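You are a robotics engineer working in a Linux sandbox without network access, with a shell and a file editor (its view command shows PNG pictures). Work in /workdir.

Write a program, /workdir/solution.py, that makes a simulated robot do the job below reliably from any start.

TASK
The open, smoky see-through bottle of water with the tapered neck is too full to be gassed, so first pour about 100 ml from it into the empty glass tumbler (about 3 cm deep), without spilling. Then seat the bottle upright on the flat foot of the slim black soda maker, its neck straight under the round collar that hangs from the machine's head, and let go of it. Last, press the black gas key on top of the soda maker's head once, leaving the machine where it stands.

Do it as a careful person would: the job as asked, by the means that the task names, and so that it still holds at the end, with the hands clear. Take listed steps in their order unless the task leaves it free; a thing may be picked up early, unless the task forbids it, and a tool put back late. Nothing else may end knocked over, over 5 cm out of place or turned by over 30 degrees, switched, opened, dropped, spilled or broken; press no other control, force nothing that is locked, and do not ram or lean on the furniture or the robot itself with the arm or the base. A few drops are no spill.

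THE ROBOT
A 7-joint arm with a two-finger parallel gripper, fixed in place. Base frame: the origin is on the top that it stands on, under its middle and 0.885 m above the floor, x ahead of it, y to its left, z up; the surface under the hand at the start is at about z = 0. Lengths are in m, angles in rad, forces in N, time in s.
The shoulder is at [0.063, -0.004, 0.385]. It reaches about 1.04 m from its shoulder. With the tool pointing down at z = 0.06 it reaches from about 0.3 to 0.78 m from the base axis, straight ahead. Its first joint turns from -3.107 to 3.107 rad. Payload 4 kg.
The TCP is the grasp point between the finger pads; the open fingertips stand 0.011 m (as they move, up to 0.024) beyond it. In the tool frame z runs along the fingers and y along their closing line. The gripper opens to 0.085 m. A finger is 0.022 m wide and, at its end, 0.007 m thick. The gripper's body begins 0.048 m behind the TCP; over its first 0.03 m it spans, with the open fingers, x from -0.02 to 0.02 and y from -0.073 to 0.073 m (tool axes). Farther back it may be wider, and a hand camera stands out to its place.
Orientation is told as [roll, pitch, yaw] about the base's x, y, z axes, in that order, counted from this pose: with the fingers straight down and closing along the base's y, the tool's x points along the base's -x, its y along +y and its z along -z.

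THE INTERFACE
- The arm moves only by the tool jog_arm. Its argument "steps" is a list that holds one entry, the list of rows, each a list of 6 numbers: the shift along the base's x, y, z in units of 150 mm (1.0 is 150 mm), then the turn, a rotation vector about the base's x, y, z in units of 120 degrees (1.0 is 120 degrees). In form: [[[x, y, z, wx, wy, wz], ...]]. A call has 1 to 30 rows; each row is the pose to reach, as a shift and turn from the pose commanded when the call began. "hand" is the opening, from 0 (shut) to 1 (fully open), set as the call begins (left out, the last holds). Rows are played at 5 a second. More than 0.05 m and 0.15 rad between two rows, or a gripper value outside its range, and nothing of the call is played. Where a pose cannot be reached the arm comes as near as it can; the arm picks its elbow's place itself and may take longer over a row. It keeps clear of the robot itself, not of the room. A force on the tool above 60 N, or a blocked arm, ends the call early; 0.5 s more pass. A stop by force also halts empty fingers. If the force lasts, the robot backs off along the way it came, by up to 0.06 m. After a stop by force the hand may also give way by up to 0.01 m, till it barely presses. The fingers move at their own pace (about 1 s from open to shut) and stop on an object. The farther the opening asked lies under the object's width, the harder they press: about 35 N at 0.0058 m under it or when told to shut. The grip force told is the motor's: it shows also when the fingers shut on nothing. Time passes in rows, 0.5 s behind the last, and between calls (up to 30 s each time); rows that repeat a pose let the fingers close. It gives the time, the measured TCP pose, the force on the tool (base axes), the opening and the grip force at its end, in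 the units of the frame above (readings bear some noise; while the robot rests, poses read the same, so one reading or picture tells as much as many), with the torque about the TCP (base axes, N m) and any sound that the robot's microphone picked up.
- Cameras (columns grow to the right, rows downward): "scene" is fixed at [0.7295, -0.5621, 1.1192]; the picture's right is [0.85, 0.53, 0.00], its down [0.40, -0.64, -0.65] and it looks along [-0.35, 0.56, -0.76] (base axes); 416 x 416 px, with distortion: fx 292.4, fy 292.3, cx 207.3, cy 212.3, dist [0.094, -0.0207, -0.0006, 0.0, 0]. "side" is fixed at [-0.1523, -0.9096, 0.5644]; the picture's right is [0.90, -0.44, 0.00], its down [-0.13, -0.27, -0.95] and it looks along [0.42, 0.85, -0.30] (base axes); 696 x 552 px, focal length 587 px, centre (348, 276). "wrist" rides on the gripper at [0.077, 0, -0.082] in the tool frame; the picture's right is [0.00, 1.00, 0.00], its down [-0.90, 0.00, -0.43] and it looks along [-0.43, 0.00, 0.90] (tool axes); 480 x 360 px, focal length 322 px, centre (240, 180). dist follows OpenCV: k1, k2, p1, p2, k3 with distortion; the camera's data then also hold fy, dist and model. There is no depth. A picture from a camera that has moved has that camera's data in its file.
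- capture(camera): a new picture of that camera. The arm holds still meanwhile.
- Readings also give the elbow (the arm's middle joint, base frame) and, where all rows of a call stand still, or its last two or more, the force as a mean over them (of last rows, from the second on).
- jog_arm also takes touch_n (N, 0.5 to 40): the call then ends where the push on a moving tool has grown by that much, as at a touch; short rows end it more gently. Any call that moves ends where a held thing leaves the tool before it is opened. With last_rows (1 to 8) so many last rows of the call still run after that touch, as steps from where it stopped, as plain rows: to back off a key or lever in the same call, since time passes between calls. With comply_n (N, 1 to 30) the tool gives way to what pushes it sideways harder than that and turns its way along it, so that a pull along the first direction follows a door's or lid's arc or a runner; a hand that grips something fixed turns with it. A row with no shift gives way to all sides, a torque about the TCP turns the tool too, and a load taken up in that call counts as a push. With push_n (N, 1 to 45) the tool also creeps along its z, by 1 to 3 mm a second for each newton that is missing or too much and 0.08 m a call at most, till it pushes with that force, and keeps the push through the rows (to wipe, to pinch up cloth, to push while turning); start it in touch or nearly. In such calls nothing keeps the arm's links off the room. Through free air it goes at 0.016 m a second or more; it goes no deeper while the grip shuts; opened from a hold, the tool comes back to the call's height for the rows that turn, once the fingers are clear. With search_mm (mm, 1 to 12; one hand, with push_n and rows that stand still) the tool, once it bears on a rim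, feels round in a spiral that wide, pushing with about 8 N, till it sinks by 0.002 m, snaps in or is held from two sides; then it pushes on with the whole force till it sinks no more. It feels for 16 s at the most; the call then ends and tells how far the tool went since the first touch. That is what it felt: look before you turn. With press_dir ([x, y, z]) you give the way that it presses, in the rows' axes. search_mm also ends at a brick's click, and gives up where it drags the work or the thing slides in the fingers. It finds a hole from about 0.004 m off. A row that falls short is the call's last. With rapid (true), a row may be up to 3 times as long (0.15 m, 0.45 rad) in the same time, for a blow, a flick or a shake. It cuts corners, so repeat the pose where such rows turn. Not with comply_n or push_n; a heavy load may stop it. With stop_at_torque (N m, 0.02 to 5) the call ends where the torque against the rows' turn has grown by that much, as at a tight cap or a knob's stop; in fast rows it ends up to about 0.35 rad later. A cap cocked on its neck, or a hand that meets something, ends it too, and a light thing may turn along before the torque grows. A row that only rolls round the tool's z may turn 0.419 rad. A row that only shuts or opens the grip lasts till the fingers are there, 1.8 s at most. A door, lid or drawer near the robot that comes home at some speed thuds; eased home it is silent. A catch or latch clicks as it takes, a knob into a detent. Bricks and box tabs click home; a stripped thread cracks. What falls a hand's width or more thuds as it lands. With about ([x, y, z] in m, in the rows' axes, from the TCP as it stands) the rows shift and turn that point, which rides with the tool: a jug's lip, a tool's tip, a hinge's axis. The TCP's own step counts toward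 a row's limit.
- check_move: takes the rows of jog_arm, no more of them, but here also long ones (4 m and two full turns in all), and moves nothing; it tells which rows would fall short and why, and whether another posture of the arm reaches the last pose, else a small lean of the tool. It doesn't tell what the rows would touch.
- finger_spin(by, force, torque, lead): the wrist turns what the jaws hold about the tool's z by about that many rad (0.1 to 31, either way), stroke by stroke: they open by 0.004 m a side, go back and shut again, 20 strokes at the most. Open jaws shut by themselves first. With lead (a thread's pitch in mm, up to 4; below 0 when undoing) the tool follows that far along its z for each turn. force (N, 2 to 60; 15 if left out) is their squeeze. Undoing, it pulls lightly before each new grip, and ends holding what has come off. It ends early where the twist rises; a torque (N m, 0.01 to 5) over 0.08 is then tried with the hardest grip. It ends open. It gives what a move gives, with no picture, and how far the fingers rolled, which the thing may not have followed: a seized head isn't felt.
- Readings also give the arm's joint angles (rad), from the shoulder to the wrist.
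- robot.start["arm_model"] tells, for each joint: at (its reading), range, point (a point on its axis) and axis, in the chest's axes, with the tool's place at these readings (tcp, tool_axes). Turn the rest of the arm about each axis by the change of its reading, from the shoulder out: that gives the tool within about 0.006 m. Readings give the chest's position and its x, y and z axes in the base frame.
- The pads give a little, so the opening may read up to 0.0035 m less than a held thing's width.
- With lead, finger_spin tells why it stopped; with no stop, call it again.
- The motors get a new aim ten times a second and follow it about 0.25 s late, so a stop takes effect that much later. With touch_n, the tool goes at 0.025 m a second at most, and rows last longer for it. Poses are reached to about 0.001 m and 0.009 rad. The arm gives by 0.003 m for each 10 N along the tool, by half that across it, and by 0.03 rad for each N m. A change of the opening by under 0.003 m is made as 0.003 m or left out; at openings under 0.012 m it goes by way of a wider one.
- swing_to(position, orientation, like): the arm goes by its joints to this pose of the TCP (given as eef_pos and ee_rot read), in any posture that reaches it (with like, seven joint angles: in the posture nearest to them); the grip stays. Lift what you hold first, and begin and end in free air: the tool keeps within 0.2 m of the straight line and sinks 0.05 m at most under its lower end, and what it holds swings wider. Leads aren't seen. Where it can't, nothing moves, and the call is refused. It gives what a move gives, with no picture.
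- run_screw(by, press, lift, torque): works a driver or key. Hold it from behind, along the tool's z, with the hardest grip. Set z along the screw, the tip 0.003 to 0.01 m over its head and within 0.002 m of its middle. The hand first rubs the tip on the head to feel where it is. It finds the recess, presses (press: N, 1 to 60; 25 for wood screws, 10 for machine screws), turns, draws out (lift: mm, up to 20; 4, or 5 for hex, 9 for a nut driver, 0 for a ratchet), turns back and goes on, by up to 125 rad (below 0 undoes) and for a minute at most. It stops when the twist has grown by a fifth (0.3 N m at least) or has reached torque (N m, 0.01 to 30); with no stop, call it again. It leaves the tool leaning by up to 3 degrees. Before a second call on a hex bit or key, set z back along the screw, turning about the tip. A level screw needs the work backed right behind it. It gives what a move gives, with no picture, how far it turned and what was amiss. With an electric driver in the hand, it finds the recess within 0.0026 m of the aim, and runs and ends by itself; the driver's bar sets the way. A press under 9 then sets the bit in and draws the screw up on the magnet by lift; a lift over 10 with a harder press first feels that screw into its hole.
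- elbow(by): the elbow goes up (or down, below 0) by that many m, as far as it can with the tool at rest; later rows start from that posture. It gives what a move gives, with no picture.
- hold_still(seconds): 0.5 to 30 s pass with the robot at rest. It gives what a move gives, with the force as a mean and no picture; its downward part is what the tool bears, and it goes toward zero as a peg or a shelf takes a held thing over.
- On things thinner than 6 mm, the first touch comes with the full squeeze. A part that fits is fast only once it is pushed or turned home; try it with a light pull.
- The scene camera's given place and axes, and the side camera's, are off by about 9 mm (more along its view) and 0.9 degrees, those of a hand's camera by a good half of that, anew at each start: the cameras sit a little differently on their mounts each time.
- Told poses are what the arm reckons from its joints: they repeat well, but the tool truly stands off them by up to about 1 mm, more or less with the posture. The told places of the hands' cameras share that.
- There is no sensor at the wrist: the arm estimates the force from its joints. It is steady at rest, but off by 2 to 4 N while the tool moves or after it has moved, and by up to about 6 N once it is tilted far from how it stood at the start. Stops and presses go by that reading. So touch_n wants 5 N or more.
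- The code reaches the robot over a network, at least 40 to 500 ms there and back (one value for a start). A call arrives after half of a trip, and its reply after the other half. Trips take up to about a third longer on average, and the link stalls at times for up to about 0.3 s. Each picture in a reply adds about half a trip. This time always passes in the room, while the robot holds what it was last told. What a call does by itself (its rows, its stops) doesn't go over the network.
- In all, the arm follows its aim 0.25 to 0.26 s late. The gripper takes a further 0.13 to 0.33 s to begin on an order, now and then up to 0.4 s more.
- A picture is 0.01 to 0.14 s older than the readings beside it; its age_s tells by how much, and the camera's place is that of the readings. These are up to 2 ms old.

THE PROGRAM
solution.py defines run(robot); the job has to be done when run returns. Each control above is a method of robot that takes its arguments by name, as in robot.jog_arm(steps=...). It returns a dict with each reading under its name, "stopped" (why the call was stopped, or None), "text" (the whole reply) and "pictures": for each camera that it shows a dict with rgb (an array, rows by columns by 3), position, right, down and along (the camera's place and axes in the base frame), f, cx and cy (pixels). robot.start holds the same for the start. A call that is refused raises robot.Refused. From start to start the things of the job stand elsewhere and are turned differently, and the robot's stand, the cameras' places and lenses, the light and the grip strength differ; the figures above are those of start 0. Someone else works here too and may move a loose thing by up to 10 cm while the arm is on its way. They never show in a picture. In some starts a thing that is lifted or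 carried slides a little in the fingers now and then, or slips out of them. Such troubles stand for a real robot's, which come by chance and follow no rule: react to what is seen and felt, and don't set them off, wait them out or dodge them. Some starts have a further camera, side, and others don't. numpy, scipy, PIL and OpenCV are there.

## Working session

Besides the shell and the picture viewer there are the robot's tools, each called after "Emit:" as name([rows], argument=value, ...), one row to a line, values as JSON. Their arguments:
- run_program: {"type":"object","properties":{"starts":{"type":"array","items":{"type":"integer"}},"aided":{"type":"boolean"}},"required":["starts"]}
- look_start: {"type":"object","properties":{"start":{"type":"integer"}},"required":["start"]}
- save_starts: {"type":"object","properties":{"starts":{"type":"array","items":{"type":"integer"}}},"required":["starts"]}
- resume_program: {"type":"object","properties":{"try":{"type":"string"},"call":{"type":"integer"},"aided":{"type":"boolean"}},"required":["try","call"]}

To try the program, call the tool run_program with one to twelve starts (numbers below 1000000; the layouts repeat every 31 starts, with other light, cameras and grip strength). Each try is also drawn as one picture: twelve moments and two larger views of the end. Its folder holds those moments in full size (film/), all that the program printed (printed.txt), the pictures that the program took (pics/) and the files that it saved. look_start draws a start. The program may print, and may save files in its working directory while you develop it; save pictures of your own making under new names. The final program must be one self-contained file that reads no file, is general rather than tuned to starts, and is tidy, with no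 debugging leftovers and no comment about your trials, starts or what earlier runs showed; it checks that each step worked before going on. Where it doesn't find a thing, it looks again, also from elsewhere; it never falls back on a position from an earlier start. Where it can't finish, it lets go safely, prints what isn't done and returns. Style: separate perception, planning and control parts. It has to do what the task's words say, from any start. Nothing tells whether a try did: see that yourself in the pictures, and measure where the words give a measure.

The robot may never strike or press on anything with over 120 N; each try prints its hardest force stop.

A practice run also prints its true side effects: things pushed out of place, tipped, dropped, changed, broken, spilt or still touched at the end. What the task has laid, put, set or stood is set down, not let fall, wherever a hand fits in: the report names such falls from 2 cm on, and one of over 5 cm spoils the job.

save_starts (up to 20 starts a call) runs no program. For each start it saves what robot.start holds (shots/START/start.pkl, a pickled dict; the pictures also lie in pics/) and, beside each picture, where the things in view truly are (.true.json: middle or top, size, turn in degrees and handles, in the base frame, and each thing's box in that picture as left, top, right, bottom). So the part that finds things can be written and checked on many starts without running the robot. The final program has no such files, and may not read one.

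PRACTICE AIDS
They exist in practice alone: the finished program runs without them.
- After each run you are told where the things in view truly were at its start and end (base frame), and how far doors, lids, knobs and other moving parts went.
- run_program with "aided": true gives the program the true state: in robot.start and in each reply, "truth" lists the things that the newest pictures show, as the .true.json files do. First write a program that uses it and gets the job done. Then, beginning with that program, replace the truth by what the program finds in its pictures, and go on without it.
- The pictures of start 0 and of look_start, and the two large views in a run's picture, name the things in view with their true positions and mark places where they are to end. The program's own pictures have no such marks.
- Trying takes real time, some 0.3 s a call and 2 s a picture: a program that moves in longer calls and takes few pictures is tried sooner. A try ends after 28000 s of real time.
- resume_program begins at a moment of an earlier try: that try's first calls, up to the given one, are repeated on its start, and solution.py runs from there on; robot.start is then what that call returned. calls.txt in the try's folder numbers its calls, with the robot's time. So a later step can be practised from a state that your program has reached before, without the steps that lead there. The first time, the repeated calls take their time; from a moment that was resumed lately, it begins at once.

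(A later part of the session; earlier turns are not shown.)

```bash
cd /workdir && cat src/c_see.py && cat src/g_job.py
```

```text
# ---------------------------------------------------------------------------
# Perception
# ---------------------------------------------------------------------------

def sample(image, uv):
    """The image's values at pixel places of any shape."""
    flat = np.clip(np.nan_to_num(uv.reshape(-1, 2)), -9, 9999).astype(np.float32)
    padded = np.vstack([flat, np.zeros((-len(flat) % 1000 or 1000, 2), np.float32)]).reshape(-1, 1000, 2)
    values = cv2.remap(image, padded, None, cv2.INTER_LINEAR, borderMode=cv2.BORDER_REPLICATE)
    return values.ravel()[:len(flat)].reshape(uv.shape[:-1])


def blur(image, sigma):
    return cv2.GaussianBlur(np.asarray(image, np.float32), (0, 0), sigma)


class View:
    """A picture with its camera; `mount` corrects the camera's told place and axes."""

    def __init__(self, picture, open_hand=True):
        self.rgb = blur(picture["rgb"], 0.6)
        self.grey = self.rgb.mean(2) + 8.0
        self.told_eye = np.array(picture["position"], float)
        self.told_axes = turn(rotvec_of(np.column_stack([picture[k] for k in ("right", "down", "along")])))
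        self.focal = np.array([picture["f"], picture.get("fy", picture["f"])])
        self.centre = np.array([picture["cx"], picture["cy"]]) - 0.5
        self.dist = picture.get("dist", np.zeros(5))
        self.clear = np.zeros(self.grey.shape, np.float32)
        self.clear[3:-3, 3:-3] = 1
        if open_hand:
            height, width = self.grey.shape
            self.clear[int(0.6 * height):, :int(0.32 * width)] = 0
            self.clear[int(0.6 * height):, int(0.68 * width):] = 0
        self.logs = {}
        self.set_mount(np.zeros(6))

    def set_mount(self, mount):
        self.eye = self.told_eye + self.told_axes @ mount[:3]
        self.axes = self.told_axes @ turn(mount[3:])
        return self

    def relative_to(self, origin, axes):
        """The same view in another frame."""
        other = copy.copy(self)
        other.eye, other.axes = (self.eye - origin) @ axes, axes.T @ self.axes
        return other

    def log_colours(self, sigma):
        if sigma not in self.logs:
            self.logs[sigma] = cv2.split(np.log(blur(self.rgb, sigma) + 8.0))
        return self.logs[sigma]

    def project(self, points):
        local = (points - self.eye) @ self.axes
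        xy = np.clip(local[..., :2] / np.maximum(local[..., 2:], 1e-4), -1.6, 1.6)
        if np.any(self.dist):
            square = (xy ** 2).sum(-1, keepdims=True)
            xy = xy * (1 + square * (self.dist[0] + square * self.dist[1]))
        return xy * self.focal + self.centre

    def project_edge(self, points, normals):
        """The pixels of an outline's points, and the way across the outline at each."""
        uv = self.project(points)
        return uv, unit(self.project(points + 1e-4 * normals) - uv)

    def on_plane(self, uv, z=0.0):
        """Where pixels of a camera without distortion lie on a level plane."""
        rays = np.c_[(uv - self.centre) / self.focal, np.ones(len(uv))] @ self.axes.T
        return self.eye + rays * (z - self.eye[2]) / rays[:, 2:]

    def shows(self, points, solids=()):
        """Which points lie in the picture, behind neither the fingers nor one of the solids."""
        shown = (sample(self.clear, self.project(points)) > 0.99) & ((points - self.eye) @ self.axes[:, 2] > 0.02)
        if len(solids) and shown.any():
            share = np.linspace(0.02, 0.98, 50)[:, None, None]
            shown[shown] = (distance_to(solids, self.eye + share * (points[shown] - self.eye)) > 0.003).all(0)
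        return shown


def table_grid(step, z=0.0):
    """Points of a level plane over all that the arm can reach, rows along y."""
    x, y = np.meshgrid(np.arange(-0.7, 1.25, step), np.arange(-1.15, 1.15, step))
    return np.dstack([x, y, np.full(x.shape, z)])


def match_edges(view, points, normals, reach, line=False, image=None):
    """Looks across an outline for steps from dark to light, or for a thin dark line.

    Gives the pixel found for each point, the outline's normal there and the contrast.
    """
    uv, across = view.project_edge(points, normals)
    along = across[:, ::-1] * [1, -1]
    steps = np.arange(-reach - 2, reach + 2.1, 0.5)
    spots = uv[:, None] + steps[:, None] * across[:, None]
    image = view.grey if image is None else image
    profile = sum(sample(image, spots + side * along[:, None]) for side in (-1, 0, 1)) / 3
    if line:
        response = np.minimum(profile[:, :-8], profile[:, 8:]) - profile[:, 4:-4]
        response = ndimage.gaussian_filter1d(response, 1.0, axis=1)
    else:
        response = profile[:, 6:-2] - profile[:, 2:-6]
    steps, rows = steps[4:-4], np.arange(len(uv))
    best = np.clip((response * np.exp(-0.5 * (steps / reach) ** 2)).argmax(1), 1, len(steps) - 2)
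    before, peak, after = (response[rows, best + k] for k in (-1, 0, 1))
    shift = steps[best] + 0.5 * np.clip(0.5 * (before - after) / np.minimum(before - 2 * peak + after, -1e-6), -1, 1)
    contrast = np.where(peak >= 0.9 * np.maximum(before, after), peak / profile[rows, best + 4], 0.0)
    return uv + shift[:, None] * across, across, contrast


# Outlines. Each takes poses (n, 2 or 3) and the camera's place, and gives points
# (n, m, 3), their outward normals and which of them are on the outline from there.

def sight_normals(points, tangents, outward, eye):
    normals = unit(np.cross(tangents, points - eye))
    return normals * np.sign((normals * outward).sum(-1, keepdims=True))


def circle_outline(poses, eye, radius, z, degrees):
    """Part of a level circle; 0 degrees is the side toward the camera."""
    toward = np.arctan2(eye[1] - poses[:, 1:2], eye[0] - poses[:, :1])
    outward = heading(toward + rad(degrees))
    points = np.c_[poses[:, :2], np.broadcast_to(z, len(poses))][:, None] + np.reshape(radius, (-1, 1, 1)) * outward
    return points, sight_normals(points, np.cross(UP, outward), outward, eye), np.ones(outward.shape[:2], bool)


def side_outline(poses, eye, z, radius, slope):
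    """The two flanks of an upright round thing."""
    z, radius, slope = (np.tile(v, 2) for v in np.broadcast_arrays(z, radius, slope))
    dx, dy = eye[0] - poses[:, :1], eye[1] - poses[:, 1:2]
    cosine = (radius + slope * (eye[2] - z)) / np.hypot(dx, dy)
    outward = heading(np.arctan2(dy, dx) + np.repeat([1, -1], len(z) // 2) * np.arccos(np.clip(cosine, -1, 1)))
    points = np.c_[poses[:, :2], np.zeros(len(poses))][:, None] + radius[:, None] * outward + z[:, None] * UP
    return points, unit(outward - slope[:, None] * UP), np.abs(cosine) < 0.9


def box_outline(poses, eye, x, y, z, rounding, sides, count=10):
    """The level edges of a rounded box that bound it in the picture, on the named sides."""
    points, tangents, outward = [], [], []
    share = np.linspace(0.08, 0.92, count)
    local_eye = (eye - on_table(poses[0])) @ turn(poses[0, 2] * UP)
    for side in sides:
        axis, sign = {"front": (0, -1), "back": (0, 1), "right": (1, -1), "left": (1, 1)}[side]
        face, span = (x, y)[axis][(sign + 1) // 2], (y, x)[axis]
        edge = np.empty((count, 3))
        edge[:, axis], edge[:, 1 - axis] = face - sign * rounding, span[0] + share * np.ptp(span)
        edge[:, 2] = z[0] + rounding if sign * (local_eye[axis] - face) > 0 else z[1] - rounding
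        points.append(edge)
        tangents.append(np.tile(np.eye(3)[1 - axis], (count, 1)))
        outward.append(np.tile(sign * np.eye(3)[axis], (count, 1)))
    spin = turn(poses[:, 2:] * UP).transpose(0, 2, 1)
    points = np.vstack(points) @ spin + np.c_[poses[:, :2], np.zeros(len(poses))][:, None]
    normals = sight_normals(points, np.vstack(tangents) @ spin, np.vstack(outward) @ spin, eye)
    return points + rounding * normals, normals, np.ones(points.shape[:2], bool)


def joined(*outlines):
    return tuple(np.concatenate(parts, 1) for parts in zip(*outlines))


def bottle_outline(poses, eye):
    """Low down, the water's edge shows more than the faint wall around it."""
    z = np.r_[np.linspace(0.01, 0.13, 10), np.linspace(0.144, 0.184, 5), np.linspace(0.196, 0.217, 4)]
    radius = bottle_radius(z) - np.interp(z, [0.0, 0.13, 0.2], [BOTTLE_WALL, 0.0007, 0.0003])
    return joined(side_outline(poses, eye, z, radius, bottle_slope(z)),
                  circle_outline(poses, eye, BODY_RADIUS - BOTTLE_WALL, BOTTLE_WALL, np.linspace(-60, 60, 7)),
                  circle_outline(poses, eye, NECK_RADIUS, BOTTLE_HEIGHT, np.linspace(125, 235, 5)))


def tumbler_outline(poses, eye):
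    """The rim, a thin dark line; from low down and far off only its two ends show."""
    degrees = np.arange(0, 360, 6)
    points, normals, _ = circle_outline(poses, eye, RIM_RADIUS, TUMBLER_HEIGHT - 0.001, degrees)
    plain = (unit(eye - points)[..., 2] > 0.55) | (np.linalg.norm(eye - points, axis=-1) < 0.17)
    return points, normals, plain | (np.abs(np.sin(rad(degrees))) > 0.6)


def canister_outline(poses, eye):
    return joined(side_outline(poses, eye, np.linspace(0.01, 0.19, 10), CANISTER_RADIUS - 0.0005, 0.0),
                  circle_outline(poses, eye, CANISTER_RADIUS, 0.0, np.linspace(-60, 60, 9)),
                  circle_outline(poses, eye, CANISTER_RADIUS + 0.0005, CANISTER_HEIGHT, np.linspace(120, 240, 9)))


def soda_maker_outline(poses, eye):
    return joined(box_outline(poses, eye, (-0.0583, 0.04), (-0.049, 0.049), (0.0, FOOT_TOP), 0.005,
                              ("front", "left", "right"), 14),
                  box_outline(poses, eye, (-0.025, 0.07), (-0.0286, 0.0286), (0.29, 0.335), 0.008, ("left", "right")))


def outline_scores(views, outline, poses, width, solids=()):
    """How much darker than its surroundings the thing would be at each of the poses, from 0 to 1."""
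    total, count = np.zeros(len(poses)), np.zeros(len(poses))
    for view in views:
        light = np.log(blur(view.grey, 1.0))
        for part in np.array_split(np.arange(len(poses)), len(poses) // 4000 + 1):
            points, normals, used = outline(poses[part], view.eye)
            used &= view.shows(points, solids)
            step = (sample(light, view.project(points + width * normals))
                    - sample(light, view.project(points - width * normals)))
            total[part] += (np.clip(step / 0.5, -1, 1) * used).sum(1)
            count[part] += used.sum(1)
    return total / (count + 0.4 * points.shape[1])


def fit_outline(views, outline, pose, solids=(), line=False, reaches=(10, 5, 3, 2)):
    """Refines a pose on the edges in the views. Also gives the share of the outline that was found."""
    start, spread = np.array(pose, float), np.array([0.02, 0.02, 0.1])[:len(pose)]
    pose = start

    def misses(guess):
        gaps = [((view.project(outline(guess[None], view.eye)[0][0, used]) - found) * across).sum(1)
                for view, used, found, across in matches]
        return np.concatenate(gaps + [0.3 * (guess - start) / spread])

    for reach in reaches:
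        matches, expected = [], 0
        for view in views:
            points, normals, used = (part[0] for part in outline(pose[None], view.eye))
            used = np.flatnonzero(used & view.shows(points, solids))
            if len(used):
                found, across, contrast = match_edges(view, points[used], normals[used], reach, line)
                good = contrast > 0.05
                matches.append((view, used[good], found[good], across[good]))
                expected += len(used)
        fit = least_squares(misses, pose, loss="cauchy", f_scale=max(0.5, reach / 5), x_scale=spread)
        pose = fit.x
    return pose, (np.abs(fit.fun[:-len(pose)]) < 1.2).sum() / max(expected, 15)


# The hand camera's mount.

FINGER_EDGES = [((-0.006, 0.0427, 0.0105), (0.004, 0.0427, 0.0105), (0, -1, 0)),
                ((-0.011, 0.0427, -0.018), (-0.011, 0.0427, 0.002), (0, -1, 0)),
                ((0.0095, 0.0435, 0.0075), (0.0095, 0.0475, 0.0075), (1, 0, 1))]


def finger_view(pictures):
    """The mean of the pictures, in which only the open fingers stay sharp, as a view in the tool's frame."""
    axes = turn([0.0, -CAMERA_DIP, 0.0]) @ turn([0.0, 0.0, np.pi / 2])
    view = View(dict(pictures[0], rgb=np.mean([picture["rgb"] for picture in pictures], 0),
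                     position=CAMERA_PLACE, right=axes[:, 0], down=axes[:, 1], along=axes[:, 2]))
    view.grey = np.maximum(view.rgb[..., 0] - view.rgb[..., 2], 0) + 20
    points, normals = [], []
    for mirror in ([1, 1, 1], [1, -1, 1]):
        for a, b, outward in np.array(FINGER_EDGES) * mirror:
            points.append(np.linspace(a, b, 6))
            normals.append(sight_normals(points[-1], b - a, outward, view.eye))
    return view, np.vstack(points), np.vstack(normals)


def table_picture(view, grid):
    """The table's grain as seen from straight above, and where the view shows it."""
    uv = view.project(grid)
    wooden = (view.rgb[..., 0] - view.rgb[..., 2] > 0.4 * view.grey) & (view.grey > 60)
    shown = view.shows(grid) & (sample(np.float32(wooden), uv) > 0.5) & (np.linalg.norm(grid - view.eye, axis=2) < 1)
    light = sample(np.log(view.grey), uv)
    grain = np.clip(128 + 600 * (blur(light, 0.8) - blur(light, 6)), 0, 255)
    return np.uint8(grain), cv2.erode(np.uint8(shown), np.ones((15, 15)))


def table_tracks(views, gate, levels, step=0.002):
    """Pixels that show the same spot of the table in two views."""
    grid = table_grid(step)
    pictures, tracks = [table_picture(view, grid) for view in views], []
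    flow = dict(winSize=(21, 21), maxLevel=levels)
    for (one, (a, shown_a)), (other, (b, shown_b)) in itertools.combinations(zip(views, pictures), 2):
        both = shown_a & shown_b
        spots = cv2.goodFeaturesToTrack(a, 40, 0.08, 10, mask=both, blockSize=9) if both.sum() > 500 else None
        if spots is None:
            continue
        there, found, _ = cv2.calcOpticalFlowPyrLK(a, b, spots, None, **flow)
        back, found_back, _ = cv2.calcOpticalFlowPyrLK(b, a, there, None, **flow)
        good = ((found & found_back > 0) & (np.linalg.norm(back - spots, axis=2) < 0.3)
                & (np.linalg.norm(there - spots, axis=2) < gate))[:, 0]
        if good.sum() > 3:
            places = [grid[0, 0] + step * np.c_[uv[good, 0], np.zeros(good.sum())] for uv in (spots, there)]
            tracks.append((one, one.project(places[0]), other, other.project(places[1])))
    return tracks


def calibrate_mount(pictures, mount=None):
    """How the hand's camera truly sits, from the table's grain and the open fingers' edges."""
    views = [View(picture) for picture in pictures]
    fingers, points, normals = finger_view(pictures)
    spread = np.repeat([0.005, 0.008], 3)

    def misses(guess):
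        for view in views + [fingers]:
            view.set_mount(guess)
        gaps = [(one.on_plane(a) - other.on_plane(b))[:, :2].ravel() / 0.0008 for one, a, other, b in tracks]
        edges = ((fingers.project(points) - found) * across).sum(1) * (contrast > 0.15) / (0.25 * reach)
        return np.concatenate(gaps + [edges, guess / spread])
< truncated lines 292-377 >
...that posture before the bottle, looks, comes down to it and looks again."""
        driver, bottle = self.driver, self.scene.bottle
        self.rise()
        space = Space(self.arm, self.scene.solids_but())
        top = way_up(space, posture, OVER_BOTTLE)
        route = joint_route(space, driver.q, posture if top is None else top, self.rng)
        if route is None:
            return
        driver.swing(route)
        if top is not None:
            if not self.look_ahead() or np.linalg.norm(self.scene.bottle - bottle) > MOST_SHIFT:
                return
            if driver.glide(*self.arm.forward(posture)[:2]):
                raise Trouble("the empty hand met something")
        self.facing = self.look_ahead()

    def plan(self, goals):
        """The best carry to one of the goals, if possible from where the hand is; None if there is none."""
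        def carry_from(azimuth):
            starts = grasp_starts(self.arm, self.scene, goals.grip, self.driver.q, self.rng, azimuth)
            return plan_carry(goals.grip.space(self.arm, self.scene), starts, goals, self.rng)

        best, here = carry_from(None), carry_from(self.azimuth) if self.facing else None
        if here is not None and (best is None or here.cost < best.cost + 2.0):
            return replace(here, before=None)
        return best

    def face_bottle(self, carry):
        """Brings the hand before the bottle. Tells whether the carry still fits what is seen from there."""
        if carry.before is not None:
            self.come_before(carry.before)
        shift = self.scene.bottle - carry.places[0, :2]
        carry.places[:, :2] += np.linspace(1, 0, len(carry.places))[:, None] * shift
        return self.facing and np.linalg.norm(shift) < MOST_SHIFT

    def line_up(self, make_goals, longest=np.inf):
        """Moves the bottle till an easy carry leads to one of the goals. Gives that carry, with the hand ready."""
        staged = 0
        for attempt in range(14):
            goals = make_goals(self.arm, self.scene, self.rng)
            least = (goals.risks + goals.costs).min()
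            if not np.isfinite(least):
                continue
            carry = self.plan(goals)
            last = carry is not None and (staged > 1 or carry.span < longest and carry.cost < least + 12)
            if not last:
                carry = self.plan(staging_goals(self.arm, self.scene, goals, self.rng)) or carry
            if carry is None and self.stops and attempt % 3 == 2:
                carry = self.plan(retreat_goals(self.arm, self.scene, self.stops, self.rng))
            if carry is None or not self.face_bottle(carry):
                continue
            if last:
                return carry
            with contextlib.suppress(Setback):
                self.carry(carry)
                staged += 1
            self.set_down()
            self.facing = self.look_ahead()
        raise Trouble("there is no free way for the bottle")

    def move(self, position, axes, **options):
        """Moves the held bottle through the tool's poses."""
        stop = self.driver.glide(position, axes, **options)
        if not self.holding:
            raise Setback("the bottle left the fingers")
        if stop:
            raise Setback(f"the bottle's motion was stopped ({stop})")

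    def check_grip(self, most):
        """Follows up how the bottle lies in the fingers; it may slide down by `most`. Tells whether it has shifted."""
        shift = self.looker.held_shift(self.grip)
        if shift is None:
            raise Setback("the bottle is not seen in the fingers")
        shift = np.where(np.abs(shift) > [0.0025, np.inf, 0.0025, rad(3), np.inf], shift, 0.0)
        self.grip = self.grip.shifted(shift)
        if (np.abs(np.subtract(astuple(self.grip), astuple(self.meant_grip))) > [most, rad(7), 0.006]).any():
            raise Setback("the bottle slid in the fingers")
        if self.looker.tumbler_doubted:
            raise Setback("the tumbler is not in its place")
        return shift.any()

    def move_checked(self, places, most, **options):
        """Carries the bottle through the places, and makes up at the last one for its shift in the fingers."""
        for _ in range(4):
            self.move(*self.grip.poses(places), **options)
            if not self.check_grip(most):
                return
            places, options = places[-1:], dict(options, speed=0.05)
        raise Setback("the bottle keeps sliding")

    def grasp(self, grip, azimuth):
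        """Takes the bottle from before it, after a last look from close by."""
        driver, place = self.driver, self.standing_place(azimuth)
        self.facing, self.meant_grip = False, grip
        if (driver.glide(*grip.approach(place, [APPROACH - 0.01, 0.065]))
                or not self.looker.locate_bottle(self.looker.view())
                or np.linalg.norm(self.scene.bottle - place[:2]) > MOST_SHIFT
                or driver.glide(*grip.approach(self.standing_place(azimuth), [0.05, 0.0]), speed=0.05)):
            raise Setback("the bottle is not where it was")
        driver.set_opening(0.0)
        self.grip = grip
        self.stops.append(place)
        if abs(driver.opening - 2 * BODY_RADIUS) > 0.007:
            raise Setback("the fingers did not close on the bottle")

    def carry(self, carry, most=0.018):
        """Takes the bottle and carries it, with a look at the grip after each stretch."""
        self.grasp(carry.grip, carry.places[0, 3])
        for places in (carry.places[:1], *stretches(carry.places)):
            self.move_checked(places, most, speed=0.065, spin=0.3)

    def lower(self):
        """Lowers the held bottle, upright, till it touches."""
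        driver, place = self.driver, self.place
        ground = self.scene.ground(place)
        if self.tilted > rad(20):
            driver.glide(*self.grip.poses(at_height(place, ground + 0.03)[None]), speed=0.04, spin=0.3)
        if self.place[2] > ground + 0.007 and driver.glide(*self.grip.poses(at_height(place, ground + 0.005)[None]),
                                                           speed=0.025, touch_n=8.0):
            return
        if self.holding and self.place[2] > ground + 0.002:
            driver.glide(driver.tcp - 0.02 * UP, driver.axes, speed=0.012, touch_n=6.0)

    def set_down(self):
        """Stands the bottle down if it is in hand, lets go and backs off."""
        driver = self.driver
        if self.holding:
            self.lower()
        if self.grip is not None:
            self.scene.bottle = self.place[:2]
            driver.set_opening(RELEASE_OPENING if self.scene.ground(self.scene.bottle) else FULL_OPENING)
            self.grip = None
        space = Space(self.arm, self.scene.solids_but("bottle"))
        if driver.glide(*way_out(space, driver.q, self.meant_grip, self.standing_place(self.azimuth)), speed=0.07):
            raise Trouble("the hand was stopped as it left the bottle")
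        self.left_from = driver.q
        self.open_hand()

    def open_hand(self):
        if self.driver.opening < FULL_OPENING - 0.002:
            self.driver.set_opening(FULL_OPENING)

    def stand_clear(self):
        """Lets go safely and lifts the hand, as far as that works."""
        with contextlib.suppress(Trouble):
            if self.grip is not None:
                self.set_down()
            if self.scene.station is not None:
                self.rise()


# ---------------------------------------------------------------------------
# Control: the job
# ---------------------------------------------------------------------------

POUR_ML, POUR_SHORT_ML, LAST_PORTION_ML = 100.0, 14.0, 35.0
POUR_HEAD = rad(1.9)  # the tilt that keeps the water running over the lip
MOST_MORE_HEAD = rad(0.4)  # from one portion to the next, unless the bottle slid
CHECK_TILT = rad(56)
SEAT_SHORT = 0.0015  # the held bottle hangs with its base so far ahead
SEAT_TOLERANCE = 0.0055


class Job(Handler):
    """The task's steps; each one raises Trouble if it did not work."""

    def __init__(self, robot):
        super().__init__(robot)
        self.rest = None  # the water that is to stay in the bottle

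    def attempt(self, step, tries):
        """Does a step. If it fails and tries are left, looks at the loose things anew and repeats it."""
        for _ in range(tries - 1):
            with contextlib.suppress(Trouble):
                return step()
            self.stand_clear()
            self.open_hand()
            self.looker.find_bottle()
            self.looker.find_tumbler()
        return step()

    def find(self):
        self.looker.find_all()

    def tilt(self, place, end, **options):
        tilts = np.linspace(self.tilted, end, int(abs(end - self.tilted) / rad(3)) + 2)[1:]
        position, axes = pour_poses(self.grip, place[None], self.scene.tumbler, tilts)
        self.move(position[0], axes[0], **options)

    def pour_out(self, place, tilt):
        """Tilts the bottle over the tumbler, lets it run and stands it upright again."""
        dry = min(CHECK_TILT, tilt - rad(15))
        try:
            self.tilt(place, dry)
            self.check_grip(0.028)
            self.tilt(place, tilt - rad(9), spin=0.3)
            self.looker.forget_water()
            self.tilt(place, tilt - rad(0.7), spin=0.06)
            self.tilt(place, tilt, spin=0.03)
            self.driver.wait(5.0)
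        finally:
            if self.tilted > dry + rad(2):
                self.tilt(place, dry)
                with contextlib.suppress(Setback):
                    self.check_grip(np.inf)
            self.tilt(place, 0.0)

    def pour_portions(self, place):
        """Pours till the rest stays in the bottle. What each portion takes out corrects the tilt for the next."""
        looker, head = self.looker, POUR_HEAD
        level, before = looker.level, looker.held_level(self.grip)
        for aim in self.rest + np.array([LAST_PORTION_ML, 0.0, 0.0, 0.0]):
            grip, tilt = self.grip, tilt_keeping(aim) + head
            self.pour_out(place, tilt)
            self.move_checked(place[None], 0.028)
            after = looker.held_level(self.grip)
            looker.level = None if None in (before, after) else level + after - before
            volume = aim if looker.level is None else water_volume(looker.level)
            if volume < self.rest + 0.6 * POUR_SHORT_ML:
                return
            most = head + (MOST_MORE_HEAD if self.grip == grip else 0.0)
            head = min(tilt - tilt_keeping(volume), most)

    def pour(self):
        """Pours, and measures what is left in the bottle once it stands again."""
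        for attempt in itertools.count():
            if self.rest is not None and water_volume(self.looker.level) < self.rest + POUR_SHORT_ML:
                return
            if attempt == 12:
                raise Trouble("too little water came out")
            carry = self.line_up(pour_goals, longest=0.1)
            if self.rest is None:
                self.rest = water_volume(self.looker.level) - POUR_ML
            with contextlib.suppress(Setback):
                self.carry(carry, 0.008 if attempt < 3 else 0.02)
                self.pour_portions(carry.places[-1])
            self.set_down()
            self.facing = self.look_ahead()

    def slide_in(self, azimuth, runs):
        """Brings the bottle over the foot by stages; backs out with it if that fails before it is well on."""
        maker = self.scene.maker
        try:
            for place in seat_places(maker, azimuth, runs):
                self.move_checked(place[None], 0.028, speed=0.025, touch_n=12.0)
        except Setback:
            run = (on_table(maker) - self.place[:3]) @ heading(maker[2])
            if self.holding and run > 0.02:
                self.move(*self.grip.poses(seat_places(maker, azimuth, np.linspace(run, SEAT_RUN, 5))), speed=0.04)
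            raise

    def seat(self):
        scene, looker = self.scene, self.looker
        self.rise()
        looker.find_maker()
        for attempt in itertools.count():
            if np.linalg.norm(scene.bottle - scene.maker[:2]) < SEAT_TOLERANCE:
                return
            if attempt == 10:
                raise Trouble("the bottle did not come to stand under the collar")
            if scene.ground(scene.bottle) and not self.facing:
                self.come_before(self.left_from)
                continue
            with contextlib.suppress(Setback):
                if scene.ground(scene.bottle):
                    self.driver.set_opening(RELEASE_OPENING)
                    self.grasp(SEATING_GRIP, self.azimuth)
                    self.slide_in(self.azimuth, [SEAT_SHORT])
                else:
                    carry = self.line_up(seat_goals)
                    self.carry(carry)
                    self.slide_in(carry.places[-1, 3], [SEAT_RUN, 0.08, 0.05, 0.025, SEAT_SHORT])
            self.set_down()
            self.facing = self.look_ahead()
            if scene.ground(scene.bottle) and not (self.facing and looker.maker_in_place(looker.view())):
                self.rise()
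                looker.find_maker()

    def press_down(self):
        """Presses with the shut fingertips where the key should be, till it clicks. Tells whether it did."""
        driver = self.driver
        self.rise(KEY_TOP[2] + 0.08)
        driver.set_opening(0.0)
        position, axes, cost = key_poses(self.scene.maker, [0.05, 0.01, -0.015, -0.024])
        route, k = route_to_any(Space(self.arm, self.scene.solids_but(), 0.0), driver.q, position[:, 0], axes[:, 0],
                                self.rng, cost, margin=0.02)
        driver.swing(route)
        driver.glide(position[k, 1], axes[k, 1], speed=0.05)
        clicks = driver.clicks
        for deeper, force in ((2, 26.0), (3, 12.0)):
            if driver.clicks == clicks:
                driver.glide(position[k, deeper], axes[k, deeper], speed=0.012, touch_n=force)
        driver.glide(position[k, 0], axes[k, 0], speed=0.06)
        self.rise(KEY_TOP[2] + 0.18)
        return driver.clicks > clicks

    def press_key(self):
        if self.press_down():
            return
        before = self.scene.maker
        self.open_hand()
        self.looker.find_maker()
        if np.linalg.norm(self.scene.maker[:2] - before[:2]) < 0.005 or not self.press_down():
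            raise Trouble("the key was not heard to click")


def run(robot):
    job = Job(robot)
    steps = [("finding the things", job.find, 1), ("pouring the water", job.pour, 2),
             ("seating the bottle", job.seat, 2), ("pressing the gas key", job.press_key, 1)]
    for done, (_, step, tries) in enumerate(steps):
        try:
            job.attempt(step, tries)
        except Exception as trouble:
            job.stand_clear()
            print(f"Not done: {', '.join(name for name, _, _ in steps[done:])} ({trouble}).")
            return
```

```bash
cd /workdir && cat src/e_motion.py src/c_see2.py tmp/r0.py tmp/log.py
```

```text
# ---------------------------------------------------------------------------
# Control: single motions
# ---------------------------------------------------------------------------

class Driver:
    """Sends motions to the robot and keeps its newest readings."""

    def __init__(self, robot):
        self.robot, self.arm, self.reading = robot, Arm(robot.start), robot.start
        self.clicks = 0

    @property
    def q(self):
        return np.array(self.reading["joint angles"])

    @property
    def tcp(self):
        return np.array(self.reading["eef_pos"])

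    @property
    def axes(self):
        return Rotation.from_euler("xyz", self.reading["ee_rot"]).as_matrix() @ TOOL_DOWN

    @property
    def opening(self):
        return self.reading["opening"]

    def _call(self, control, **arguments):
        try:
            self.reading = control(**arguments)
        except self.robot.Refused as refusal:
            raise Trouble(f"the robot refused a motion ({refusal})") from None
        self.clicks += "click" in str(self.reading.get("heard"))
        return self.reading["stopped"] or ("out of reach" if "out of reach" in self.reading["text"] else None)

    def swing(self, route):
        for q in swing_stops(self.arm, route):
            tcp, tool = (part[0] for part in self.arm.forward(q)[:2])
            with warnings.catch_warnings():
                warnings.simplefilter("ignore")
                angles = Rotation.from_matrix(tool @ TOOL_DOWN).as_euler("xyz")
            try:
                stop = self._call(self.robot.swing_to, position=tcp.tolist(), orientation=angles.tolist(),
                                  like=q.tolist())
            except Trouble:
                stop = self.glide(*self.arm.forward(joint_line(self.q, q)[1:])[:2])
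            if stop:
                raise Trouble(f"a swing was stopped ({stop})")

    def play(self, position, axes, **options):
        """Plays poses as the rows of one call. Returns why the robot stopped early, or None."""
        rows = np.hstack([(position - self.tcp) / 0.15, rotvec_of(axes @ self.axes.T) / rad(120)])
        return self._call(self.robot.jog_arm, steps=[rows.tolist()], **options)

    def glide(self, position, axes, speed=0.12, spin=0.45, **options):
        """Moves on through the poses, easing in and out. Returns why the robot stopped early, or None."""
        position = np.vstack([self.tcp, position])
        turns = Rotation.from_matrix(np.concatenate([self.axes[None], np.reshape(axes, (-1, 3, 3))]))
        times = np.r_[0, np.cumsum(1e-6 + np.maximum(np.linalg.norm(np.diff(position, axis=0), axis=1) / speed,
                                                     (turns[1:] * turns[:-1].inv()).magnitude() / spin))]
        ends = np.linspace(0, times[-1], int(times[-1] / 3.7) + 2)
        for begin, end in zip(ends, ends[1:]):
            rows = int((end - begin) * np.pi / 2 / 0.2) + 1
            at = np.minimum(begin + (end - begin) * np.sin(np.pi / 2 * np.arange(1, rows + 1) / rows) ** 2, end)
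            stop = self.play(np.column_stack([np.interp(at, times, axis) for axis in position.T]),
                             Slerp(times, turns)(at).as_matrix(), **options)
            if stop:
                return stop
        return None

    def set_opening(self, width):
        self._call(self.robot.jog_arm, steps=[[[0.0] * 6]], hand=float(np.clip(width / FULL_OPENING, 0, 1)))

    def wait(self, seconds):
        self._call(self.robot.hold_still, seconds=seconds)

    def picture(self, camera="wrist"):
        return self.robot.capture(camera=camera)["pictures"][camera]


# The bottle close up: its see-through wall shows as a faint, sharp edge against anything,
# and its water as bluer than what lies around it.

# The weights of the cues on parts of an outline. Columns: an edge on the outline, an edge that
# crosses it, one just outside and one just inside of it, its inner side darker, its inner side bluer.
BOTTLE_CUES = [(12, -5, -4, 5, 0, -1),  # bottom
               (3, -2, -3, 4, -2, -1),  # inner flanks, low
               (3, 0, 4, 3, 2, 2),  # inner flanks, high
               (2, 0, -4, 3, 1, 0),  # outer flanks
               (4, 0, -1, 1, 0, 1),  # shoulder
               (7, -2, -2, 4, -2, 0),  # taper
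               (3, -3, -2, -2, -2, -2),  # mouth, near side
               (5, -1, -2, -1, 0, 0)]  # mouth, far side
NEAR, FAR = 0, 180
SHORE_CUES = {NEAR: (5.5, 0, -0.5, 0.5, 3, 2.5), FAR: (6, 0, 0, 2.5, 0.5, 4.5)}


def colour_steps(view, uv, way, sigma):
    """The change of the logarithm of each colour along that way through the pixels."""
    return np.array([sample(channel, uv + 1.5 * sigma * way) - sample(channel, uv - 1.5 * sigma * way)
                     for channel in view.log_colours(sigma)])


def mean_shown(view, values, points, used):
    used = used & view.shows(points)
    return (values * used).sum(-1) / (used.sum(1) + 0.1 * used.shape[1])


def cue_scores(view, outline, weights, sigma):
    """The weighed sum of the cues on each outline."""
    points, normals, used = outline
    uv, across = view.project_edge(points, normals)
    on, *others = (colour_steps(view, uv + shift * sigma * across, way, sigma) for shift, way in
                   ((0.0, across), (0.0, across[..., ::-1] * [1, -1]), (3.5, across), (-3.5, across)))
    cues = np.stack([*np.linalg.norm([on, *others], axis=1), on.mean(0), on[0] - on[2]], -1)
    return mean_shown(view, np.clip(cues / [0.25, 0.1, 0.15, 0.15, 0.2, 0.1], -1, 1) @ weights, points, used)


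def glass_scores(view, outline, sigma):
    """How much there is an edge on each outline, and none within a wall's thickness outside of it."""
    points, normals, used = outline
    uv, across = view.project_edge(points, normals)
    millimetre = 0.001 * view.focal[0] / np.linalg.norm(points.mean((0, 1)) - view.eye)
    edge, *beyond = (np.linalg.norm(colour_steps(view, uv + shift * across, across, sigma), axis=0)
                     for shift in np.r_[0.0, 3.3 * sigma + millimetre * np.arange(3)])
    return mean_shown(view, np.minimum(edge / 0.2, 1) - 0.5 * np.minimum(np.max(beyond, 0) / 0.15, 1), points, used)


def shore_scores(view, places, levels, sigma, sides):
    """How much the water's shore shows on these sides, at these places and levels."""
    radii, arc = bottle_radius(levels) - BOTTLE_WALL, np.linspace(-60, 60, 27)
    return np.mean([cue_scores(view, circle_outline(places, view.eye, radii, levels, side + arc), SHORE_CUES[side],
                               sigma) for side in sides], 0)


def best_guess(scores, guesses, step, sigmas):
    """Climbs from a grid of guesses to the best score, on ever sharper pictures."""
    rng = np.random.default_rng(0)
    for sigma, keep, size in zip(sigmas, (60, 40, 20, 10), (1.0, 0.7, 0.4, 0.25)):
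        best = guesses[np.argsort(-scores(guesses, sigma))[:keep]]
        scatter = rng.normal(0, size * np.array(step), (30 * keep, len(step)))
        guesses = np.vstack([best, np.repeat(best, 30, 0) + scatter])
    final = scores(guesses, sigmas[-1])
    return guesses[np.argmax(final)], final.max()


def standing_outlines(places, eye):
    """The parts of the standing bottle's outline, in the order of BOTTLE_CUES."""
    def flanks(low, high, inset):
        z = np.linspace(low, high, 8)
        return side_outline(places, eye, z, bottle_radius(z) - inset, bottle_slope(z))

    reach = BODY_RADIUS + np.array([0.0, bottle_slope(0.16) * (eye[2] - SHOULDER_HEIGHT)])
    ends = np.degrees(np.arccos(np.clip(reach / np.linalg.norm(eye[:2] - places.mean(0)), -1, 1)))
    bulge, arc = np.linspace(*ends, 7)[1:-1], np.linspace(-65, 65, 12)
    return [circle_outline(places, eye, BODY_RADIUS - BOTTLE_WALL, 0.0, arc),
            flanks(0.008, 0.07, BOTTLE_WALL), flanks(0.075, 0.137, BOTTLE_WALL), flanks(0.06, 0.137, 0.0002),
            circle_outline(places, eye, BODY_RADIUS - 0.0002, SHOULDER_HEIGHT, np.r_[bulge, -bulge]),
            flanks(0.142, 0.187, 0.0002),
            circle_outline(places, eye, NECK_RADIUS - 0.001, BOTTLE_HEIGHT, arc),
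            circle_outline(places, eye, NECK_RADIUS - 0.0005, BOTTLE_HEIGHT, 180 + arc)]


def find_standing(view, near, solids):
    """The place of the bottle within 0.03 m of `near`, also before dark things; None if it isn't there."""
    def scores(places, sigma):
        return sum(cue_scores(view, outline, weights, sigma)
                   for outline, weights in zip(standing_outlines(places, view.eye), BOTTLE_CUES))

    shifts = np.arange(-0.03, 0.0301, 0.0015)
    place, score = best_guess(scores, near + np.array(list(itertools.product(shifts, shifts))), [0.001, 0.001],
                              (1.5, 1.0, 1.0))
    if score < 30.3:
        return None
    finer, share = fit_outline([view], bottle_outline, place, solids, reaches=(3, 2))
    return finer if share > 0.7 else place


def glass_outline(eyes):
    """The upper flanks and the shoulder of the bottle in its own frame, for each place of the camera in that frame."""
    body = np.linspace(0.106, SHOULDER_HEIGHT - 0.001, 8)
    z = np.r_[body, np.linspace(SHOULDER_HEIGHT + 0.001, 0.187, 12), np.linspace(0.193, 0.219, 6)]
    flanks = side_outline(np.zeros((len(eyes), 2)), eyes.T[..., None], z, bottle_radius(z) - 0.0002, bottle_slope(z))
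    share = np.linspace(0.15, 0.85, 5)[:, None]
    outward = np.hstack([unit((flanks[0][:, k - 1, None] * (1 - share) + flanks[0][:, k, None] * share) * [1, 1, 0])
                         for k in (len(body), len(body) + len(z))])
    shoulder = SHOULDER_HEIGHT * UP + (BODY_RADIUS - 0.0002) * outward
    return joined(flanks, (shoulder, sight_normals(shoulder, np.cross(UP, outward), outward, eyes[:, None]),
                           np.ones(outward.shape[:2], bool)))


def find_held(view, height, level):
    """How the bottle has shifted (ahead, left, up, lean ahead, lean left) at the TCP, and the score of that.

    The view's frame is that of the bottle as it is thought to be held. For a tilted bottle the level is None.
    """
    def scores(shifts, sigma):
        axes = turn(np.c_[-shifts[:, 4], shifts[:, 3], np.zeros(len(shifts))])
        bases, back = shifts[:, :3] + height * (UP - axes[:, :, 2]), axes.transpose(0, 2, 1)
        points, normals, used = glass_outline(((view.eye - bases)[:, None] @ axes)[:, 0])
        score = glass_scores(view, (points @ back + bases[:, None], normals @ back, used), sigma)
        if level is not None:
            surface = bases + level * axes[:, :, 2]
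            score += 0.03 * shore_scores(view, surface, surface[:, 2], sigma, sides=(FAR,))
        unmoved = np.exp(-0.5 * ((shifts / [0.003, 0.002, 0.002, 0.03, 0.01]) ** 2).sum(1))
        return score + 0.04 * unmoved - 0.02 * ((shifts / [0.015, 0.001, 0.03, 0.12, 0.01]) ** 2).sum(1)

    shifts = itertools.product(np.arange(-0.018, 0.0241, 0.003), [0.0], np.arange(-0.039, 0.0091, 0.0015),
                               np.arange(-0.4, 0.401, 0.02), [0.0])
    return best_guess(scores, np.array(list(shifts)), [0.001, 0.0005, 0.001, 0.012, 0.005], (3.0, 2.0, 1.2, 1.2))


def water_level(sightings, sides=(NEAR, FAR)):
    """The water's level from views of the upright bottle, each with the bottle's place; None if unclear."""
    levels = np.arange(0.045, 0.19, 0.00025)
    scores = np.mean([shore_scores(view, np.tile(xy, (len(levels), 1)), levels, 1.0, sides)
                      for view, xy in sightings], 0)
    scores = ndimage.gaussian_filter1d(scores, 1.5)
    peak = np.maximum(scores - 0.8 * scores.max(), 0)
    if scores.max() < 5.5 or np.ptp(levels[peak > 0]) > 0.016:
        return None
    return np.average(levels, weights=peak)


def rim_missing(view, place, solids, base, axes):
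    """Whether the tumbler's rim fails to show within 0.008 m of its place, beside a bottle with that base and axes."""
    points, _, used = (part[0] for part in tumbler_outline(place[None], view.eye))
    x, y, z = ((view.eye + np.linspace(0, 1, 60)[:, None, None] * (points - view.eye) - base) @ axes).T
    used &= view.shows(points, solids) & ~((np.hypot(x, y) < bottle_radius(z) + 0.0015) & (z < BOTTLE_HEIGHT)).any(1)
    if used.sum() < 8:
        return False
    shifts = np.array(list(itertools.product(np.arange(-0.008, 0.0081, 0.001), repeat=2)))
    points, normals, _ = (part[:, used] for part in tumbler_outline(place + shifts, view.eye))
    light = np.log(view.grey)
    inside, *line, outside = (sample(light, view.project(points + across * normals))
                              for across in (-0.003, -0.0005, 0.0, 0.0005, 0.003))
    score = np.clip((np.minimum(inside, outside) - np.min(line, 0)) / 0.2, 0, 1).mean(1).max()
    return score < np.interp(used.sum(), [8, 24], [0.75, 0.55])


exec(open('/workdir/tmp/p2.py').read())
class Run:
    def __init__(s,name):
        s.start,s.D,s.mount,sc=pickle.load(open(glob.glob(f'/workdir/runs/{name}/data.pkl')[0],'rb')); s.scene=Scene(**sc)
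        s.pics={n:d for k,n,d in s.D if k=='pic'}; s.calls={n:d for k,n,d in s.D if k=='call'}
    def view(s,n,open_hand=True): return View(s.pics[n]['pic'],open_hand).set_mount(s.mount)
    def truth(s,n): return {t['name']:t for t in s.pics[n]['truth'] or []}
def montage(ims,cols,path='/workdir/tmp/v.png'):
    ims=list(ims)
    while len(ims)%cols: ims.append(np.zeros_like(ims[0]))
    cv2.imwrite(path,np.vstack([np.hstack(ims[i:i+cols]) for i in range(0,len(ims),cols)]))
def label(im,t): cv2.putText(im,str(t),(4,16),cv2.FONT_HERSHEY_SIMPLEX,0.55,(0,255,255),1,cv2.LINE_AA); return im


# ---- dev logging (not part of the final program)
import pickle, time, traceback, functools
_LOG = open("log.txt", "w")
_DATA = []
_STATE = dict(depth=0, clock=0.0, truth=None)
np.set_printoptions(precision=4, suppress=True, linewidth=200)


def _log(*a):
    print("%6.1f" % _STATE["clock"], "  " * _STATE["depth"], *a, file=_LOG, flush=True)


def _short(v):
    if isinstance(v, np.ndarray):
        return str(np.round(v, 4).tolist()) if v.size <= 7 else f"<{v.shape}>"
    if isinstance(v, (tuple, list)):
        return "(" + ", ".join(_short(x) for x in v[:4]) + ")"
    if isinstance(v, Grip):
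        return "Grip(%.4f %.1f %.4f)" % (v.height, np.degrees(v.pitch), v.ahead)
    if isinstance(v, Goals):
        return "Goals(%d, %.1f)" % (len(v.places), (v.risks + v.costs).min())
    if isinstance(v, Carry):
        return f"Carry({'here ' if v.before is None else ''}{_short(v.places[0])}->{_short(v.places[-1])} cost {v.cost:.1f})"
    if isinstance(v, (float, np.floating)):
        return "%.4f" % v
    if callable(v):
        return getattr(v, "__name__", "?")
    if isinstance(v, (View, Job, Looker, Driver, Space, Scene)):
        return ""
    return str(v)[:80]


def _wrap(owner, name, enter=True):
    f = owner[name] if isinstance(owner, dict) else getattr(owner, name)

    @functools.wraps(f)
    def g(*a, **k):
        args = " ".join(_short(x) for x in a if not isinstance(x, list)) + " " + " ".join(f"{n}={_short(x)}" for n, x in k.items())
        if enter:
            _log(">", name, args)
        _STATE["depth"] += 1
        t = time.process_time()
        try:
            r = f(*a, **k)
        except Exception as e:
            _STATE["depth"] -= 1
            _log("!", name, type(e).__name__, e)
            if not isinstance(e, Trouble):
                _log(traceback.format_exc())
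            raise
        _STATE["depth"] -= 1
        if r is not None or not enter:
            _log("<", name, "" if enter else args, "=", _short(r), "cpu %.1f" % (time.process_time() - t))
        return r
    if isinstance(owner, dict):
        owner[name] = g
    else:
        setattr(owner, name, g)


for _c in (Job, Handler, Looker):
    for _n, _f in list(vars(_c).items()):
        if callable(_f) and not _n.startswith("__") and _n not in ("view", "held_view", "move", "move_checked", "standing_place", "check_tumbler", "forget_water"):
            _wrap(_c, _n, _n not in ("plan", "held_shift", "held_level", "check_grip", "locate_bottle", "locate_tumbler", "maker_in_place"))
for _n in ("find_station", "water_level", "search_near", "fit_outline", "bottle_candidates", "tumbler_candidates", "calibrate_mount", "find_standing", "find_held", "rim_missing"):
    _wrap(globals(), _n, False)


def _truth(reply):
    t = reply.get("truth")
    if not t:
        return None
    return t


_call0, _picture0 = Driver._call, Driver.picture


def _call(self, control, **arguments):
    stop = _call0(self, control, **arguments)
    r = self.reading
    _STATE["clock"] = r["clock"]
    _STATE["calls"] = _STATE.get("calls", 0) + 1
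    opts = {k: v for k, v in arguments.items() if k not in ("steps", "position", "orientation", "like")}
    _log(". #%d" % _STATE["calls"], "swing" if "like" in arguments else "rows %d" % len(arguments["steps"][0]) if "steps" in arguments else "", opts or "",
         "tcp", _short(self.tcp), "F", np.round(r["contact_force"], 1).tolist(), "op %.4f" % r["opening"], "STOP " + str(stop)[:90] if stop else "",
         "gf %.0f" % r["grip_force"], "HEARD " + str(r.get("heard")) if r.get("heard") else "")
    _DATA.append(("call", _STATE["calls"], {k: v for k, v in r.items() if k != "pictures"}))
    return stop


def _picture(self, camera="wrist"):
    reply = self.robot.capture(camera=camera)
    _STATE["calls"] = _STATE.get("calls", 0) + 1
    pic = reply["pictures"][camera]
    truth = reply.get("truth")
    _DATA.append(("pic", _STATE["calls"], dict(pic=pic, tcp=self.tcp, axes=self.axes, truth=truth, camera=camera, grip=getattr(_STATE.get("job"), "grip", None).__dict__ if getattr(_STATE.get("job"), "grip", None) else None)))
    note = ""
    if truth:
        for t in (truth if isinstance(truth, list) else []):
            if t.get("name") in ("soda bottle", "tumbler"):
                note += f" {t['name']} {t.get('centre')} {t.get('tilt') or ''}"
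    _log(". #%d picture" % _STATE["calls"], camera, note)
    return pic


Driver._call, Driver.picture = _call, _picture
_init0 = Job.__init__


def _init(self, robot):
    _init0(self, robot)
    _STATE["job"] = self


Job.__init__ = _init
_run0 = run


def run(robot):
    try:
        _run0(robot)
    except Exception:
        _log(traceback.format_exc())
        print(traceback.format_exc()[-400:])
    finally:
        job = _STATE.get("job")
        _log("scene", job.scene)
        pickle.dump((robot.start, _DATA, job.looker.mount, dict(vars(job.scene))), open("data.pkl", "wb"))
```

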